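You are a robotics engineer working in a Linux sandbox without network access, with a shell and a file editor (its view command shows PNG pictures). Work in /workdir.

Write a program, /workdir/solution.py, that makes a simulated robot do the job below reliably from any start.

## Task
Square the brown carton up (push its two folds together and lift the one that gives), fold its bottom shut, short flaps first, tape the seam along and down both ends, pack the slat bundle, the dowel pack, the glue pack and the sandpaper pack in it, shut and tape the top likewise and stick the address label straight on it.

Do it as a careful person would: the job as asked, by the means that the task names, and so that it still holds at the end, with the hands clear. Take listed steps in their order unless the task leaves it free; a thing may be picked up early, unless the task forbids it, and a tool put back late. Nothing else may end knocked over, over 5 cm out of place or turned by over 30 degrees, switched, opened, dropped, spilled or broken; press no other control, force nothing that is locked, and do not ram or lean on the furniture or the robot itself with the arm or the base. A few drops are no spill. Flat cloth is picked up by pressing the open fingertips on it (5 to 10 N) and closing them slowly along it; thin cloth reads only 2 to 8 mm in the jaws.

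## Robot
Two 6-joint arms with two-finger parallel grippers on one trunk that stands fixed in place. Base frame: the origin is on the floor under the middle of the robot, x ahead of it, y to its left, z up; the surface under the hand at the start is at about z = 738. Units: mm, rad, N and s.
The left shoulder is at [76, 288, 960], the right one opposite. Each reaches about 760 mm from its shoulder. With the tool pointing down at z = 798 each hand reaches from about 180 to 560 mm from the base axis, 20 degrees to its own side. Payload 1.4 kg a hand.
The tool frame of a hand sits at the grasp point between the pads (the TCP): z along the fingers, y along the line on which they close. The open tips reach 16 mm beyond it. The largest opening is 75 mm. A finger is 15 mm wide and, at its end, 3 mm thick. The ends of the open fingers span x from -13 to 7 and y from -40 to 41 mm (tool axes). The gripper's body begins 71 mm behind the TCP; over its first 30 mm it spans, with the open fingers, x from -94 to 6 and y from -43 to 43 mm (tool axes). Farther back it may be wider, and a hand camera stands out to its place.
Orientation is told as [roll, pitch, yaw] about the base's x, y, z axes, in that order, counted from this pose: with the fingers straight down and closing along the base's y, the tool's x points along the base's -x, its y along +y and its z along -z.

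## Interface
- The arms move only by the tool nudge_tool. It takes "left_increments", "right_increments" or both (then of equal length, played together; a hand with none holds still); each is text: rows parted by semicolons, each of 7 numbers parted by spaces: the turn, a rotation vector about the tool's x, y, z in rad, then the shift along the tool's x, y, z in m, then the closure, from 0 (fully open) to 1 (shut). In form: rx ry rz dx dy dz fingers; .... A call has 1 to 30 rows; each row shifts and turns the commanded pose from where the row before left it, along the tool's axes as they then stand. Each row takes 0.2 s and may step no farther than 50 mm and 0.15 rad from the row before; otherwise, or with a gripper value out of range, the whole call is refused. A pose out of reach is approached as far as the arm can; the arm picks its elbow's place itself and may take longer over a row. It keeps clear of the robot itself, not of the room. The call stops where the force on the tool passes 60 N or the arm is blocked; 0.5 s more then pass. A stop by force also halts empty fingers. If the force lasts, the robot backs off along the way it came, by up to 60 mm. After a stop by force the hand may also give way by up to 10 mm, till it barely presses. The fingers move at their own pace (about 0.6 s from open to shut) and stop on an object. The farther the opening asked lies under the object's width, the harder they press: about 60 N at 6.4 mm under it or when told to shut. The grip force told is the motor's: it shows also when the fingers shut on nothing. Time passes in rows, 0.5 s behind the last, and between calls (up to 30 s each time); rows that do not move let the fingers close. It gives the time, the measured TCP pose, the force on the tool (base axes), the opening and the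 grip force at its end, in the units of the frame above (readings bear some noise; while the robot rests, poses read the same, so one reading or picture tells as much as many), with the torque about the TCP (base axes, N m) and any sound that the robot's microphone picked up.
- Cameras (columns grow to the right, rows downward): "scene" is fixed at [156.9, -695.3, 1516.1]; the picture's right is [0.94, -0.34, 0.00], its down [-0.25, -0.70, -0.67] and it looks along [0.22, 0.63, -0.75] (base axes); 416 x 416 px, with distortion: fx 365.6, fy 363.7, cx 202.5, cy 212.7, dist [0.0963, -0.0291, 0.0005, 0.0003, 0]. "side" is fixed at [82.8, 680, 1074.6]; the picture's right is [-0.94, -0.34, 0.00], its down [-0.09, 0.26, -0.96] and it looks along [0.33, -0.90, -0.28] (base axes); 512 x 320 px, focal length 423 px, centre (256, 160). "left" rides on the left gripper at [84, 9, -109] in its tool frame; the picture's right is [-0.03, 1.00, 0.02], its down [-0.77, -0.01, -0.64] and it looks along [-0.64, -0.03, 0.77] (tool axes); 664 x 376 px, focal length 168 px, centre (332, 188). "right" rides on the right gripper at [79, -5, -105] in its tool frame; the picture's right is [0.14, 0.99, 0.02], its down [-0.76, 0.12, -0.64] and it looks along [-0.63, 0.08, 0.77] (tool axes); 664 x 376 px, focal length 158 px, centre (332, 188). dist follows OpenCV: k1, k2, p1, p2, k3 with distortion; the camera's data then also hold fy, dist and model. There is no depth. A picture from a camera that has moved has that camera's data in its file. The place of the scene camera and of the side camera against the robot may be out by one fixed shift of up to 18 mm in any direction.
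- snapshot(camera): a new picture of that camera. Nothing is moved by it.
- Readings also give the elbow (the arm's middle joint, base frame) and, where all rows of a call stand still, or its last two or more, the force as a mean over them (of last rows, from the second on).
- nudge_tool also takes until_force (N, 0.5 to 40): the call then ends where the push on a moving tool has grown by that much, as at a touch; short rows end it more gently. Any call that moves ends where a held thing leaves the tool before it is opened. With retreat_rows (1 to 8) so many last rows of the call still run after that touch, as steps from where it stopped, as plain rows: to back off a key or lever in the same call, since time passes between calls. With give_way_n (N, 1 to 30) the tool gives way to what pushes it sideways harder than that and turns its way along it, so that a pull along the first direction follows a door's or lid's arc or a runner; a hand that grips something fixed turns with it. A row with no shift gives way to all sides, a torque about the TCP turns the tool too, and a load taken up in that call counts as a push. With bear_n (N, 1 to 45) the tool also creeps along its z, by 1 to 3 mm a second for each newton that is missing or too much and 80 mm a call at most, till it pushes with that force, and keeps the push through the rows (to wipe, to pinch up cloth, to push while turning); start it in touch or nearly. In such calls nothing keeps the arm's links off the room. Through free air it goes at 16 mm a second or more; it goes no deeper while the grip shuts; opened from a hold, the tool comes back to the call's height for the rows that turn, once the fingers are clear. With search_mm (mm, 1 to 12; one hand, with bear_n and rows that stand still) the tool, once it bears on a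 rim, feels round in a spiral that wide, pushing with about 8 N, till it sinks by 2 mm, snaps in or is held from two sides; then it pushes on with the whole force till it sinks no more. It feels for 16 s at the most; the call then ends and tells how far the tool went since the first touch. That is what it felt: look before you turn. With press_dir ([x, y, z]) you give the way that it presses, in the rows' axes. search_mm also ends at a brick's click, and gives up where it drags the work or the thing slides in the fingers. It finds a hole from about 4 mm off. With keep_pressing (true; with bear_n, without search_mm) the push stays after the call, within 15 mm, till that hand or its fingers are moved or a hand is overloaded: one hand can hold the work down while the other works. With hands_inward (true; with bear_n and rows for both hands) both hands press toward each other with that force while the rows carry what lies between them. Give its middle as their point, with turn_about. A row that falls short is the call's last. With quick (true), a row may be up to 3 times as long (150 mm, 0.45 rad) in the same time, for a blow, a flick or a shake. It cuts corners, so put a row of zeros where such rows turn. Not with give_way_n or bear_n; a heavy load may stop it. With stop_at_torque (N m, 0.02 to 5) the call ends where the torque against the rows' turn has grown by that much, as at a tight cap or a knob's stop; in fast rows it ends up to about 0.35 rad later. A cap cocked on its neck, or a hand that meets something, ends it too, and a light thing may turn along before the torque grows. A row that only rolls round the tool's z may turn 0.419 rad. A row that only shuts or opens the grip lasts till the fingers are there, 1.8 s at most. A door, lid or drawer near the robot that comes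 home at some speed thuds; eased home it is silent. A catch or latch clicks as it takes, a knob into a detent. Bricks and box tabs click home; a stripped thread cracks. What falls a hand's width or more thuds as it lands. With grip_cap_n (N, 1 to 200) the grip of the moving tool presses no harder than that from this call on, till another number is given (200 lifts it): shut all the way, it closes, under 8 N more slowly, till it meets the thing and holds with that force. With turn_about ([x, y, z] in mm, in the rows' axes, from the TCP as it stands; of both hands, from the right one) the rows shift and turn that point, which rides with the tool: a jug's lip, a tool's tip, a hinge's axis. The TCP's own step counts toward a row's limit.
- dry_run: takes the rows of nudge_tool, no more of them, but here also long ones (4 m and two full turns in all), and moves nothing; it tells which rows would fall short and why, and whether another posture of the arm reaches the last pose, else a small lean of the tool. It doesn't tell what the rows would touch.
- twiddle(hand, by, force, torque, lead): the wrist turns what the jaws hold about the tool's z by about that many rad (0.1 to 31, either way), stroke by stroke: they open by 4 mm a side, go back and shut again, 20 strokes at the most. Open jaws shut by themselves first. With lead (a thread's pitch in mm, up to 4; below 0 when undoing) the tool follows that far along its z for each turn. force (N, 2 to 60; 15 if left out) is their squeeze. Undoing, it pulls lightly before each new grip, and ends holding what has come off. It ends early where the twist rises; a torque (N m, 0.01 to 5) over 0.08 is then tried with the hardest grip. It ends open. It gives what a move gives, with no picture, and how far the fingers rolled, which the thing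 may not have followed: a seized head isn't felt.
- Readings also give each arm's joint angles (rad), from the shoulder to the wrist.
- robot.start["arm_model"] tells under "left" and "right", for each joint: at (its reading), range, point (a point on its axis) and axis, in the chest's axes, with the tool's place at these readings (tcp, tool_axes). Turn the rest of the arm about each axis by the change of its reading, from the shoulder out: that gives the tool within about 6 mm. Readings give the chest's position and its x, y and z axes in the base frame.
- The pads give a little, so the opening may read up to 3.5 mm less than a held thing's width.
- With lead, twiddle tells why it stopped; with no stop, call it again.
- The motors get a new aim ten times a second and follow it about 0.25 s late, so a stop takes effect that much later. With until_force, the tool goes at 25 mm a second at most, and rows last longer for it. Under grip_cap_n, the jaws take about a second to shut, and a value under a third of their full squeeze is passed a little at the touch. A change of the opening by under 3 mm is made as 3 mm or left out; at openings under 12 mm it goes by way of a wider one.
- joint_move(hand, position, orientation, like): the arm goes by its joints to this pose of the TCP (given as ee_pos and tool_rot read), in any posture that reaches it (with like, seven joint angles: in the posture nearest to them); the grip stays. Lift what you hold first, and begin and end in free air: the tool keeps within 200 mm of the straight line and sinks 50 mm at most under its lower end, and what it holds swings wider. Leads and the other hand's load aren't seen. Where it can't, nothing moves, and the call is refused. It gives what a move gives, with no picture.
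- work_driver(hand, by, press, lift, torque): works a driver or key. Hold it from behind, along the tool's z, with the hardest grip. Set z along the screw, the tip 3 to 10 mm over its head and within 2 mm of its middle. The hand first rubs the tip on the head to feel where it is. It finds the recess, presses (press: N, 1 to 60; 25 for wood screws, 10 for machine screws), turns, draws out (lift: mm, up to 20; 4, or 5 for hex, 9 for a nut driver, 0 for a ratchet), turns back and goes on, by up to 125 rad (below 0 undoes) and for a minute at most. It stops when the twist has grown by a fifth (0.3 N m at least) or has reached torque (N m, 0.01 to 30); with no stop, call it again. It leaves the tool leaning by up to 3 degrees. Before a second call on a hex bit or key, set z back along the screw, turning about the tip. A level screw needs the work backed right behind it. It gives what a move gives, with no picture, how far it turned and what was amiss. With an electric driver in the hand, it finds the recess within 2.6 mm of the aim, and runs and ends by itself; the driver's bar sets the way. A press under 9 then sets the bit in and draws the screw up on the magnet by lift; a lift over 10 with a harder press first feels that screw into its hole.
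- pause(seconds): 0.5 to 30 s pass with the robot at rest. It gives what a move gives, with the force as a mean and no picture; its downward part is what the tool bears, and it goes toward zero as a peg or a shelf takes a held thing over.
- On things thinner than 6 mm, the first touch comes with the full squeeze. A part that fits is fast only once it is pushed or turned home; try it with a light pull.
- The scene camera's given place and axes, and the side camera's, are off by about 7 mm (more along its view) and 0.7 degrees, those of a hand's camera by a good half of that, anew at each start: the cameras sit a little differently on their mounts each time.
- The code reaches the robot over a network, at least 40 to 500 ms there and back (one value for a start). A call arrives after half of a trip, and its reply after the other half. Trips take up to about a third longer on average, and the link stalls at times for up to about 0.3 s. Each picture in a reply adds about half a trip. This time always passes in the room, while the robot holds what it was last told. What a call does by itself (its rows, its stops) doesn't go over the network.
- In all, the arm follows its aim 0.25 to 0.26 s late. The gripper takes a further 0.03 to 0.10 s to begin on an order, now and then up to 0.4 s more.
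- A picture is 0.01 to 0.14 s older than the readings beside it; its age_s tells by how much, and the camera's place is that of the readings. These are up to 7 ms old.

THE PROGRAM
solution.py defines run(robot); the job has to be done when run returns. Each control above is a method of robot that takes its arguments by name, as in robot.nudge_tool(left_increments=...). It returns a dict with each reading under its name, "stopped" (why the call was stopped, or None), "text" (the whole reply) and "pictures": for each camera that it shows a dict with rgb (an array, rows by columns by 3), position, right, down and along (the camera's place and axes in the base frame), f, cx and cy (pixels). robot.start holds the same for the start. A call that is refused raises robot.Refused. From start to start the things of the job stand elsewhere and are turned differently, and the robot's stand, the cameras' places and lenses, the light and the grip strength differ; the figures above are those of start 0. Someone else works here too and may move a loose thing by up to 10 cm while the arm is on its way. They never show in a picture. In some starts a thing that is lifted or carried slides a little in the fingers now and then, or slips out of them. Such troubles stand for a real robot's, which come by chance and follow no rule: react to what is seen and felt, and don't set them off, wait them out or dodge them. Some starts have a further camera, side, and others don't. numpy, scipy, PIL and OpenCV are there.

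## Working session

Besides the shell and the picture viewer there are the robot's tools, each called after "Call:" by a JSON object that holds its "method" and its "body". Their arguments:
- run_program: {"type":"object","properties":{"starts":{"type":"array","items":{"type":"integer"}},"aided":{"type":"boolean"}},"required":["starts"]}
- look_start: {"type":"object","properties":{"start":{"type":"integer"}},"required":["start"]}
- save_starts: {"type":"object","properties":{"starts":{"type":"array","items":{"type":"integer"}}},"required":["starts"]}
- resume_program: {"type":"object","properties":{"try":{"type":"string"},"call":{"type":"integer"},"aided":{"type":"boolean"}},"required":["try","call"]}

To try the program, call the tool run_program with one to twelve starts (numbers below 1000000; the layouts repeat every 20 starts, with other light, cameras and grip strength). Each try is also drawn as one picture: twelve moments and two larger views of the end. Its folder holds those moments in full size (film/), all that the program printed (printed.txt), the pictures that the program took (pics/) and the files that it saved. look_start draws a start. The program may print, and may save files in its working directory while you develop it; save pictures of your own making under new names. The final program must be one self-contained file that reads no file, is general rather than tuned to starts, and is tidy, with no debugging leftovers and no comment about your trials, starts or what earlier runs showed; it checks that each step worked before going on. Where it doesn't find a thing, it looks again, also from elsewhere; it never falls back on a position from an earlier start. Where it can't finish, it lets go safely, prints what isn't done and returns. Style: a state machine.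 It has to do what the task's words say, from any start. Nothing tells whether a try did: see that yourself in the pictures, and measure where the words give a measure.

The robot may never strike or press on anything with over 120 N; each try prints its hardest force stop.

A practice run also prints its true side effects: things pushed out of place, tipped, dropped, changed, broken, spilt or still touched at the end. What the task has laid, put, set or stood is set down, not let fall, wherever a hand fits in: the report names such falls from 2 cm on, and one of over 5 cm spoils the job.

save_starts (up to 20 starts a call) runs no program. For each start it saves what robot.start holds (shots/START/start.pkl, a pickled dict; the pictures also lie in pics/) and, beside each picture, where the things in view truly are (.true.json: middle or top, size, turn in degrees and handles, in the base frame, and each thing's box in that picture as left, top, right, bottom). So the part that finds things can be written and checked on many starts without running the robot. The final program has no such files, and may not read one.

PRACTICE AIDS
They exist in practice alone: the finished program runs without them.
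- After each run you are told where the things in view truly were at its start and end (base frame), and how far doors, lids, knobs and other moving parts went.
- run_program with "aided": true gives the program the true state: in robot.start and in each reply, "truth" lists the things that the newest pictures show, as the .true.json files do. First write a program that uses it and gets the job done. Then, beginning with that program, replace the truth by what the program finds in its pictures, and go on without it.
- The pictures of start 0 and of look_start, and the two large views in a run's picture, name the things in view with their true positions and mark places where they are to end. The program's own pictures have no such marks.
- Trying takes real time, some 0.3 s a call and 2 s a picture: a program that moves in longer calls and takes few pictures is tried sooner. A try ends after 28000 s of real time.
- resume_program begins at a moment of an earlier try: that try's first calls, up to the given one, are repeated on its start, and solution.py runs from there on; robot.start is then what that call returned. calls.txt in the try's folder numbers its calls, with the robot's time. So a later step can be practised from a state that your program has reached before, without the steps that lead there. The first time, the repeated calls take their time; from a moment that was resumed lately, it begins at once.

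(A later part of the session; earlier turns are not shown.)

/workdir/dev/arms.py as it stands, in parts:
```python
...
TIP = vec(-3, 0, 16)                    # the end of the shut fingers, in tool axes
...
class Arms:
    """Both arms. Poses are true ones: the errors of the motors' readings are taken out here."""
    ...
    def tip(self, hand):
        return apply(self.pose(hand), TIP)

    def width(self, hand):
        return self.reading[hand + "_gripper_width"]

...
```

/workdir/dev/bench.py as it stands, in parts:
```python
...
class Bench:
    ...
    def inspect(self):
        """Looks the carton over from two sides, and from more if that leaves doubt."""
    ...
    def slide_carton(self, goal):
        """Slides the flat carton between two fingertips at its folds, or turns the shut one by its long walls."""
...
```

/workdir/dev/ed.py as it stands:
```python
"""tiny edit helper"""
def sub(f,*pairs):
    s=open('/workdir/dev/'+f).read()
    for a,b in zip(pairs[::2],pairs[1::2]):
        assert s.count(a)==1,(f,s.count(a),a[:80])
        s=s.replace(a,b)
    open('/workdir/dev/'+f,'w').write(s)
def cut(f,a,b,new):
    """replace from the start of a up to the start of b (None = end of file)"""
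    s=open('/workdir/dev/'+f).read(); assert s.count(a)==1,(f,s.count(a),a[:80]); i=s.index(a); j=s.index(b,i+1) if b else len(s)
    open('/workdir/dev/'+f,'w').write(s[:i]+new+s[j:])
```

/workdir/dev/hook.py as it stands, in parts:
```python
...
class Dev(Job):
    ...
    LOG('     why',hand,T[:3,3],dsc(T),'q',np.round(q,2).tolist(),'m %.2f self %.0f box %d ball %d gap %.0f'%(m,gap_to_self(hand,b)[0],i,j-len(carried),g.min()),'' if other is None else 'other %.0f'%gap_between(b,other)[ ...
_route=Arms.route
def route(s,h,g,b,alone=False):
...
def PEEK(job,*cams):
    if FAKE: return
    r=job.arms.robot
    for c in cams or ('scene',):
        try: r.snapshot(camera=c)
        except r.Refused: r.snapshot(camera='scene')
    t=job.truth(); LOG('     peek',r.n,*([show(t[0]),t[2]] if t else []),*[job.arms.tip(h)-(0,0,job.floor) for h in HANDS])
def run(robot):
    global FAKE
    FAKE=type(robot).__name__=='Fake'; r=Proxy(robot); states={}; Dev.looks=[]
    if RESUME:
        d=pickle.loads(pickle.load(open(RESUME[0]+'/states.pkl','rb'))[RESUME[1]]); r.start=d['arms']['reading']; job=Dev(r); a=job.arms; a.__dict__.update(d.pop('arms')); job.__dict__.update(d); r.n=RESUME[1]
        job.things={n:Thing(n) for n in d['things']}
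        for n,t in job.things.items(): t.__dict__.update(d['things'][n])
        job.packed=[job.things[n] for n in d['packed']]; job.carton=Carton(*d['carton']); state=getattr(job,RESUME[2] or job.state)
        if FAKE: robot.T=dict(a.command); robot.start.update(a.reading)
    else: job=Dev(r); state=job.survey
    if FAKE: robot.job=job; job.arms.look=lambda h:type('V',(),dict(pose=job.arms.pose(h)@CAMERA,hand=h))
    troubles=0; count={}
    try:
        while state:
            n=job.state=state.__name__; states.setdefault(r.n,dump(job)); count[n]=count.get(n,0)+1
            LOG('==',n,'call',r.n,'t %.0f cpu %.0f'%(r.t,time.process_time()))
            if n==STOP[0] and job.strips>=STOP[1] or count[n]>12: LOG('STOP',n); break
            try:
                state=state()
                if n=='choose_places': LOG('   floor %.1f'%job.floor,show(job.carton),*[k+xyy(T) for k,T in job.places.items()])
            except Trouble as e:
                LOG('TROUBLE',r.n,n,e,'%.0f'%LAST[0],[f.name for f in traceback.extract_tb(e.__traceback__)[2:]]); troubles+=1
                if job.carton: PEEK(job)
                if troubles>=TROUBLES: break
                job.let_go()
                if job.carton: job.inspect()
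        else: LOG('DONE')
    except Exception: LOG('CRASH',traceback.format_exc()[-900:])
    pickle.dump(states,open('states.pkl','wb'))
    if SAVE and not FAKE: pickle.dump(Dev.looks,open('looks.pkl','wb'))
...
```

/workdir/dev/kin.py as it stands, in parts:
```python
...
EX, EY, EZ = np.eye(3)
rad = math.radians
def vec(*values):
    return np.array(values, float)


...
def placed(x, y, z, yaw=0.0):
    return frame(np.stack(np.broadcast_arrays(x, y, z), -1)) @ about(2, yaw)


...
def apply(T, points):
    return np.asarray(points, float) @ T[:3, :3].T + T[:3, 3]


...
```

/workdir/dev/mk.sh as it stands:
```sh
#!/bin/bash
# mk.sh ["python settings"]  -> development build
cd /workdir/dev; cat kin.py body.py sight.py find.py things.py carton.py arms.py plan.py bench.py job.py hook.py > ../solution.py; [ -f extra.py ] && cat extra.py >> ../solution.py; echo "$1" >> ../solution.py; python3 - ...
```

```bash
cd /workdir; cut -c1-170 runs/053_start0/out.txt | grep -v '^=='
```

```text
   >> 212 right hand out of reach, approached as far as the arm can: row 7 (row 7: the arm would meet the other arm; short by 8.0 mm and 0.0 rad)
TROUBLE 212 exp the move ended early: out of reach 0 ['move', 'play']
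     peek 213 C(361 -34 y-85 p90 s88|0 0 0 0)  [362 103 147] [361 -10 16]
   219 inspect C(361 -33 y-85 p90 s88|0 0 0 0) [3] 
   224 exp C(361 -30 y-85 p90 s88|0 0 0 0) [0] 
vert shut 4 [-2 42 -0] [-1.4, -4.9, 10.4] moved 4
   229 exp C(361 -29 y-85 p90 s88|0 0 0 0) [0] 
vert shut 12 [5 -11 2] [-1.5, 4.8, 13.9] moved 0
   235 exp C(361 -29 y-85 p90 s88|0 0 0 0) [0] 
vert open 8 [-0 43 -1] [0.3, -6.2, 14.3] moved 1
   241 exp C(363 -30 y-85 p90 s88|0 0 0 0) [0] 
pitch20 6 [9 -17 0] [-1.4, 3.6, 10.0] moved -1
   246 exp C(364 -27 y-85 p90 s88|0 0 0 0) [0] 
roll20 6 [4 30 0] [-0.7, -10.4, 17.4] moved 3
   246 plan push it along 24 l az0 tilt0 cam[3 10 0] r az0 tilt0 cam[-3 -10 0]
   250 glance C(364 -27 y-85 p90 s88|0 0 0 0) [3, 1] 
   257 inspect C(365 -28 y-86 p90 s88|0 0 0 0) [3, 2] 
   257 plan push it along 29 l az0 tilt0 cam[-9 -5 0] r az0 tilt0 cam[-5 9 0]
   262 glance C(365 -28 y-86 p90 s88|0 0 0 0) [3] 
   268 inspect C(365 -28 y-86 p90 s88|0 0 0 0) [3] 
   268 plan push it along 29 l az0 tilt0 cam[-9 -5 0] r az0 tilt0 cam[-5 9 0]
   272 glance C(365 -28 y-86 p90 s88|0 0 0 0) [3] 
   278 inspect C(369 -28 y-88 p90 s88|0 0 0 0) [3] 
   278 plan push it along 29 l az0 tilt0 cam[-9 -5 0] r az0 tilt0 cam[-9 -5 0]
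   282 glance C(369 -28 y-88 p90 s88|0 0 0 0) [3] 
   288 inspect C(378 -10 y-89 p90 s88|0 0 0 0) [] 
   288 plan move the sandpaper pack 51 l az-87 tilt15 cam[0 -10 3]
   291 see sandp 1 True (567 122 y93) d1 err [-2 -1 -0] fit 0.37/0.52
   300 see sandp 1 True (548 302 y90) d3 err [-2 -0 -1] fit 0.44/0.52
   305 glance C(378 -10 y-89 p90 s88|0 0 0 0) [3] 
   329 inspect C(376 171 y-88 p90 s88|0 0 0 0) [0] 
TROUBLE 329 square the carton hasn't opened 51 ['open_folds']
     peek 330 C(376 171 y-88 p90 s88|0 0 0 0)  [397 204 133] [305 -181 125]
   336 inspect C(377 172 y-88 p90 s88|0 0 0 0) [] 
   340 glance C(377 172 y-88 p90 s88|0 0 0 0) [] 
   >> 346 heard: thud
   >> 351 heard: thud
   364 inspect C(368 339 y-87 p90 s88|0 0 0 0) [] 
TROUBLE 364 square the carton hasn't opened 51 ['open_folds']
     peek 365 C(368 339 y-87 p90 s88|0 0 0 0)  [341 304 216] [302 0 131]
```

```bash
cd /workdir; sed -n '41,46p' runs/053_start0/calls.txt | cut -c1-420; grep -n "^25[0-4]\|^ *25[0-4]" runs/053_start0/calls.txt | cut -c1-200; ls runs/053_start0/film | head -20
```

```text
41 92.9 s nudge_tool
42 94.1 s nudge_tool
43 95.3 s nudge_tool
44 96.8 s nudge_tool
45 96.9 s snapshot
46 98.5 s nudge_tool
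250:250 419.2 s snapshot
251:251 426.0 s nudge_tool
252:252 427.2 s nudge_tool
253:253 430.0 s nudge_tool
254:254 433.3 s nudge_tool
00_0s.png
01_25s.png
02_77s.png
03_102s.png
04_130s.png
05_165s.png
06_231s.png
07_289s.png
08_358s.png
09_426s.png
10_560s.png
11_620s.png
```

View /workdir/runs/053_start0/film.png

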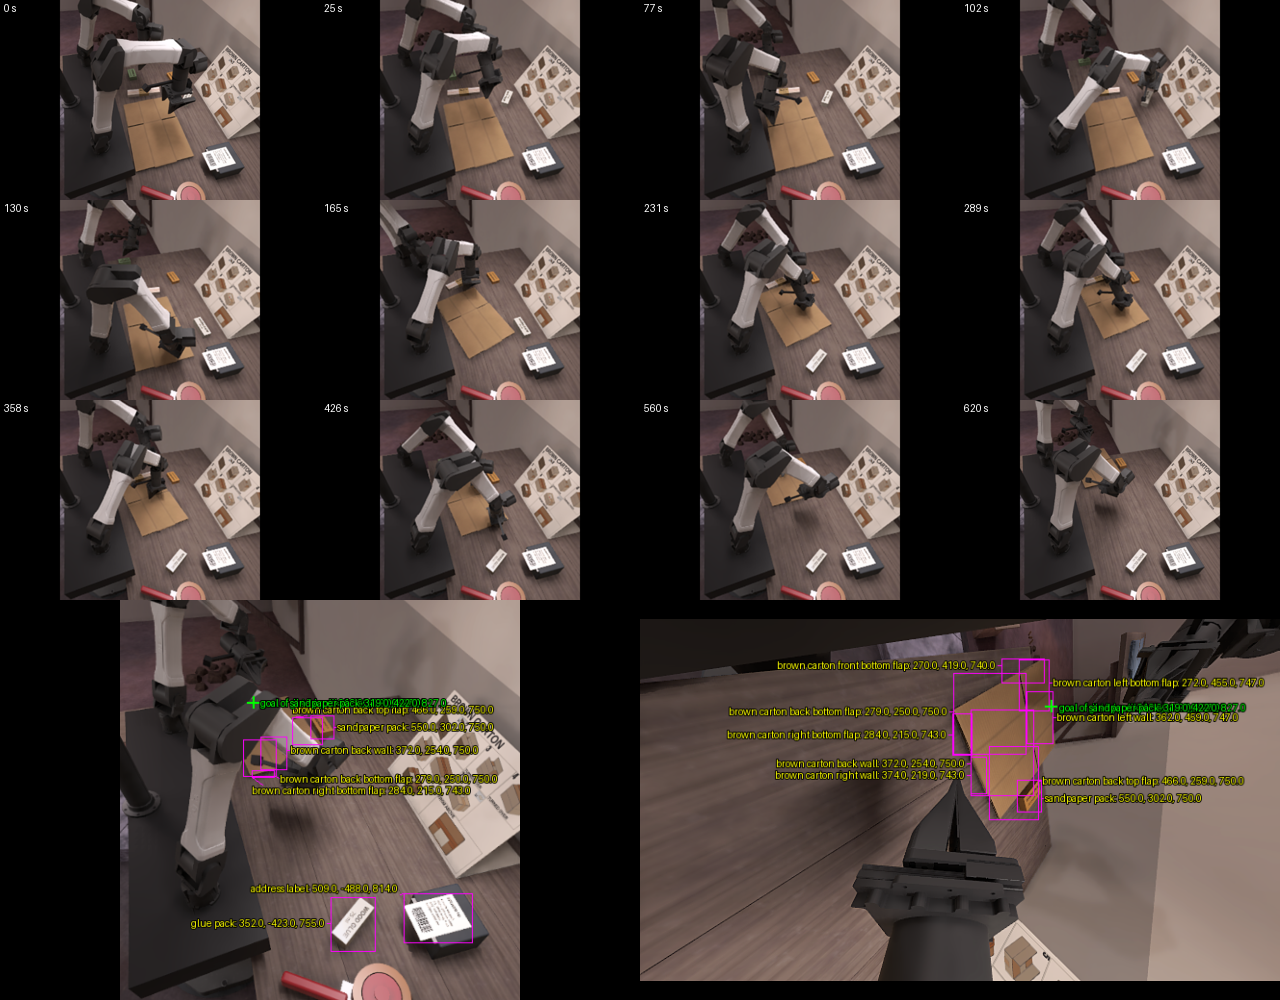

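```bash
cd /workdir/dev; python3 - <<'E'
from ed import *
sub('hook.py','_route=Arms.route','''_moves=open('moves.txt','w'); _play=Arms.play; FLOOR=[0]
def play(s,tracks,**k):
    try: _play(s,tracks,**k)
    finally: _moves.write('%d '%s.robot.n+' | '.join('%s %s e%s F%s w%.0f'%(h[0],s.tip(h)-FLOOR[0]*EZ,s.tip(h)-apply(s.aimed[h],TIP),vec(*s.reading[h+'_force']),s.width(h)) for h in tracks)+'\\n'); _moves.flush()
Arms.play=play
_route=Arms.route''',"n=job.state=state.__name__;","FLOOR[0]=job.floor; n=job.state=state.__name__;")
E
cat > extra.py <<'E'
def exp(s):
    a=s.arms; s.inspect()
    mv=a.move
    def move(paths,step=30.,rows=1):
        if step==10 and len(paths['left'])>10:
            for i,j in ((0,2),(2,3),(3,4),(4,7),(7,15)): mv({h:p[i:j] for h,p in paths.items()},step); PEEK(s,'left','right')
        else: mv(paths,step,rows)
    a.move=move
    s.slide_carton(placed(330,-120,s.floor,rad(-100)))
    del a.move
Dev.exp=exp
E
./mk.sh "STOP=('ready_gun',0); TROUBLES=1; RESUME=('/workdir/runs/052_start0',209,'exp')"; python3 fake.py 0; tail -n 8 /tmp/fake/0/moves.txt
```

```text
0 == exp call 209 t 0 cpu 0 lim 0 DONE
214 l [412 190 -1] e[-0 0 -0] F[1 -0 -0] w0 | r [450 -252 -1] e[-0 -0 -0] F[1 0 -1] w0
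215 l [413 175 -1] e[-0 0 -0] F[1 -0 -0] w0 | r [448 -237 -1] e[-0 -0 -0] F[1 0 -1] w0
216 l [421 152 4] e[-0 0 -0] F[1 -0 -0] w0 | r [449 -215 -2] e[-0 -0 -0] F[1 0 -1] w0
217 l [425 124 4] e[-0 0 -0] F[1 -0 -0] w0 | r [429 -245 -2] e[-0 -0 -0] F[1 0 -1] w0
218 l [434 46 4] e[-0 0 -0] F[1 -0 -0] w0 | r [370 -318 -2] e[-0 -0 -0] F[1 0 -1] w0
219 l [438 90 49] e[-0 0 -0] F[1 -0 -0] w0 | r [360 -355 49] e[-0 -0 -0] F[1 0 -1] w0
220 l [318 86 166] e[-0 0 -0] F[1 -0 -0] w0
221 r [372 -187 140] e[-0 -0 -0] F[1 0 -1] w0
```

```bash
cd /workdir; ls; ls dev; wc -l dev/*.py; cat dev/extra.py; tail -5 solution.py
```

```text
__pycache__
dev
pics
runs
shots
solution.py
start0
arms.py
bench.py
body.py
c.sh
c1.py
c2.py
c3.py
cal.pkl
carton.py
cmd.py
dbg.py
design.py
ed.py
extra.py
f1.py
f2.py
fake.py
find.py
found.pkl
gauge.pkl
gun.py
hook.py
job.py
kin.py
lay.pkl
lay.py
lk.py
m1.py
m2.py
mk.sh
mkx.sh
o.sh
old
plan.py
sheet.py
sight.py
sv.py
things.py
viz.py
x1.py
x_flip1.py
x_flip2.py
xlib.py
   119 dev/arms.py
   348 dev/bench.py
   105 dev/body.py
    16 dev/c1.py
     9 dev/c2.py
    16 dev/c3.py
    57 dev/carton.py
     3 dev/cmd.py
    16 dev/dbg.py
    25 dev/design.py
    11 dev/ed.py
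    11 dev/extra.py
    17 dev/f1.py
    14 dev/f2.py
    36 dev/fake.py
   117 dev/find.py
    12 dev/gun.py
   139 dev/hook.py
   571 dev/job.py
   162 dev/kin.py
    23 dev/lay.py
    22 dev/lk.py
    12 dev/m1.py
     7 dev/m2.py
    71 dev/plan.py
    24 dev/sheet.py
   175 dev/sight.py
    35 dev/sv.py
    87 dev/things.py
    33 dev/viz.py
    16 dev/x1.py
    33 dev/x_flip1.py
    37 dev/x_flip2.py
   232 dev/xlib.py
  2611 total
def exp(s):
    a=s.arms; s.inspect()
    mv=a.move
    def move(paths,step=30.,rows=1):
        if step==10 and len(paths['left'])>10:
            for i,j in ((0,2),(2,3),(3,4),(4,7),(7,15)): mv({h:p[i:j] for h,p in paths.items()},step); PEEK(s,'left','right')
        else: mv(paths,step,rows)
    a.move=move
    s.slide_carton(placed(330,-120,s.floor,rad(-100)))
    del a.move
Dev.exp=exp
    a.move=move
    s.slide_carton(placed(330,-120,s.floor,rad(-100)))
    del a.move
Dev.exp=exp
STOP=('ready_gun',0); TROUBLES=1; RESUME=('/workdir/runs/052_start0',209,'exp')
```

Call:
{"method": "resume_program", "body": {"try": "052_start0", "call": 209, "aided": true}}

```text
start 0: the program ran to its end; ended at 381 s after 28 calls; force stops 0; side effects: none; picture: runs/054_start0/film.png
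truly, at the start (base frame, mm): brown carton middle [326.0, -129.0, 740.0], turned -94.0 degrees; slat bundle middle [342.0, 55.0, 750.0], turned -11.0 degrees; brown carton inside top [281.0, -125.0, 827.0], turned -94.0 degrees; dowel pack middle [316.0, 240.0, 754.0], turned -93.0 degrees; glue pack middle [571.0, -87.0, 755.0], turned 47.0 degrees; sandpaper pack middle [569.0, 123.0, 750.0], turned 93.0 degrees; address label middle [509.0, -488.0, 814.0], turned -94.0 degrees; brown carton back wall middle [313.0, -298.0, 750.0], turned to 178.0 degrees (shut 90.0, open 0.0); brown carton back top flap middle [407.0, -305.0, 750.0], turned to 0.0 degrees (shut 90.0, open 0.0); brown carton right wall middle [310.0, -333.0, 743.0], turned to 2.0 degrees (shut 90.0, open 0.0); brown carton right top flap middle [400.0, -340.0, 743.0], turned to -0.0 degrees (shut 90.0, open 0.0); brown carton back bottom flap middle [219.0, -291.0, 750.0], turned to 0.0 degrees (shut 90.0, open 0.0); brown carton left wall middle [328.0, -94.0, 747.0], turned to 2.0 degrees (shut 90.0, open 0.0); brown carton right bottom flap middle [221.0, -326.0, 743.0], turned to -0.0 degrees (shut 90.0, open 0.0); brown carton front top flap middle [419.0, -136.0, 740.0], turned to 0.0 degrees (shut 90.0, open 0.0); brown carton left bottom flap middle [239.0, -87.0, 747.0], turned to 0.0 degrees (shut 90.0, open 0.0)
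truly, at the end (base frame, mm): slat bundle middle [346.0, 204.0, 750.0], turned 8.0 degrees; brown carton inside top [300.0, 44.0, 827.0], turned -84.0 degrees; dowel pack middle [300.0, 399.0, 754.0], turned 180.0 degrees; glue pack middle [352.0, -423.0, 755.0], turned -150.0 degrees; sandpaper pack middle [569.0, 123.0, 750.0], turned 93.0 degrees; address label middle [509.0, -488.0, 814.0], turned -94.0 degrees; brown carton left bottom flap middle [252.0, 74.0, 747.0], turned to 0.0 degrees (shut 90.0, open 0.0); brown carton right wall middle [366.0, -155.0, 743.0], turned to 2.0 degrees (shut 90.0, open 0.0); brown carton back wall middle [362.0, -120.0, 750.0], turned to 178.0 degrees (shut 90.0, open 0.0); brown carton left wall middle [341.0, 84.0, 747.0], turned to 2.0 degrees (shut 90.0, open 0.0); brown carton front bottom flap middle [251.0, 39.0, 740.0], turned to 0.0 degrees (shut 90.0, open 0.0); brown carton right bottom flap middle [276.0, -165.0, 743.0], turned to 0.0 degrees (shut 90.0, open 0.0); brown carton right top flap middle [455.0, -146.0, 743.0], turned to -0.1 degrees (shut 90.0, open 0.0); brown carton back bottom flap middle [269.0, -130.0, 750.0], turned to 0.0 degrees (shut 90.0, open 0.0); brown carton back top flap middle [456.0, -111.0, 750.0], turned to 0.4 degrees (shut 90.0, open 0.0); brown carton left top flap middle [430.0, 93.0, 747.0], turned to 0.3 degrees (shut 90.0, open 0.0)
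truly, parts that move: brown carton back wall turns from 90 (shut) to 0 (open) degrees: 178 at the start, 178 to 178 on the way, 178 at the end; brown carton back top flap turns from 90 (shut) to 0 (open) degrees: 0 at the start, 0 to 0.4 on the way, 0.4 at the end; brown carton right wall turns from 90 (shut) to 0 (open) degrees: 2 at the start, 2 to 2 on the way, 2 at the end; brown carton right top flap turns from 90 (shut) to 0 (open) degrees: -0 at the start, -0.1 to -0 on the way, -0.1 at the end; brown carton back bottom flap turns from 90 (shut) to 0 (open) degrees: 0 at the start, 0 to 0 on the way, 0 at the end; brown carton left wall turns from 90 (shut) to 0 (open) degrees: 2 at the start, 2 to 2 on the way, 2 at the end; brown carton right bottom flap turns from 90 (shut) to 0 (open) degrees: -0 at the start, -0 to -0 on the way, 0 at the end; brown carton front top flap turns from 90 (shut) to 0 (open) degrees: 0 at the start, 0 to 0 on the way, -0 at the end
```

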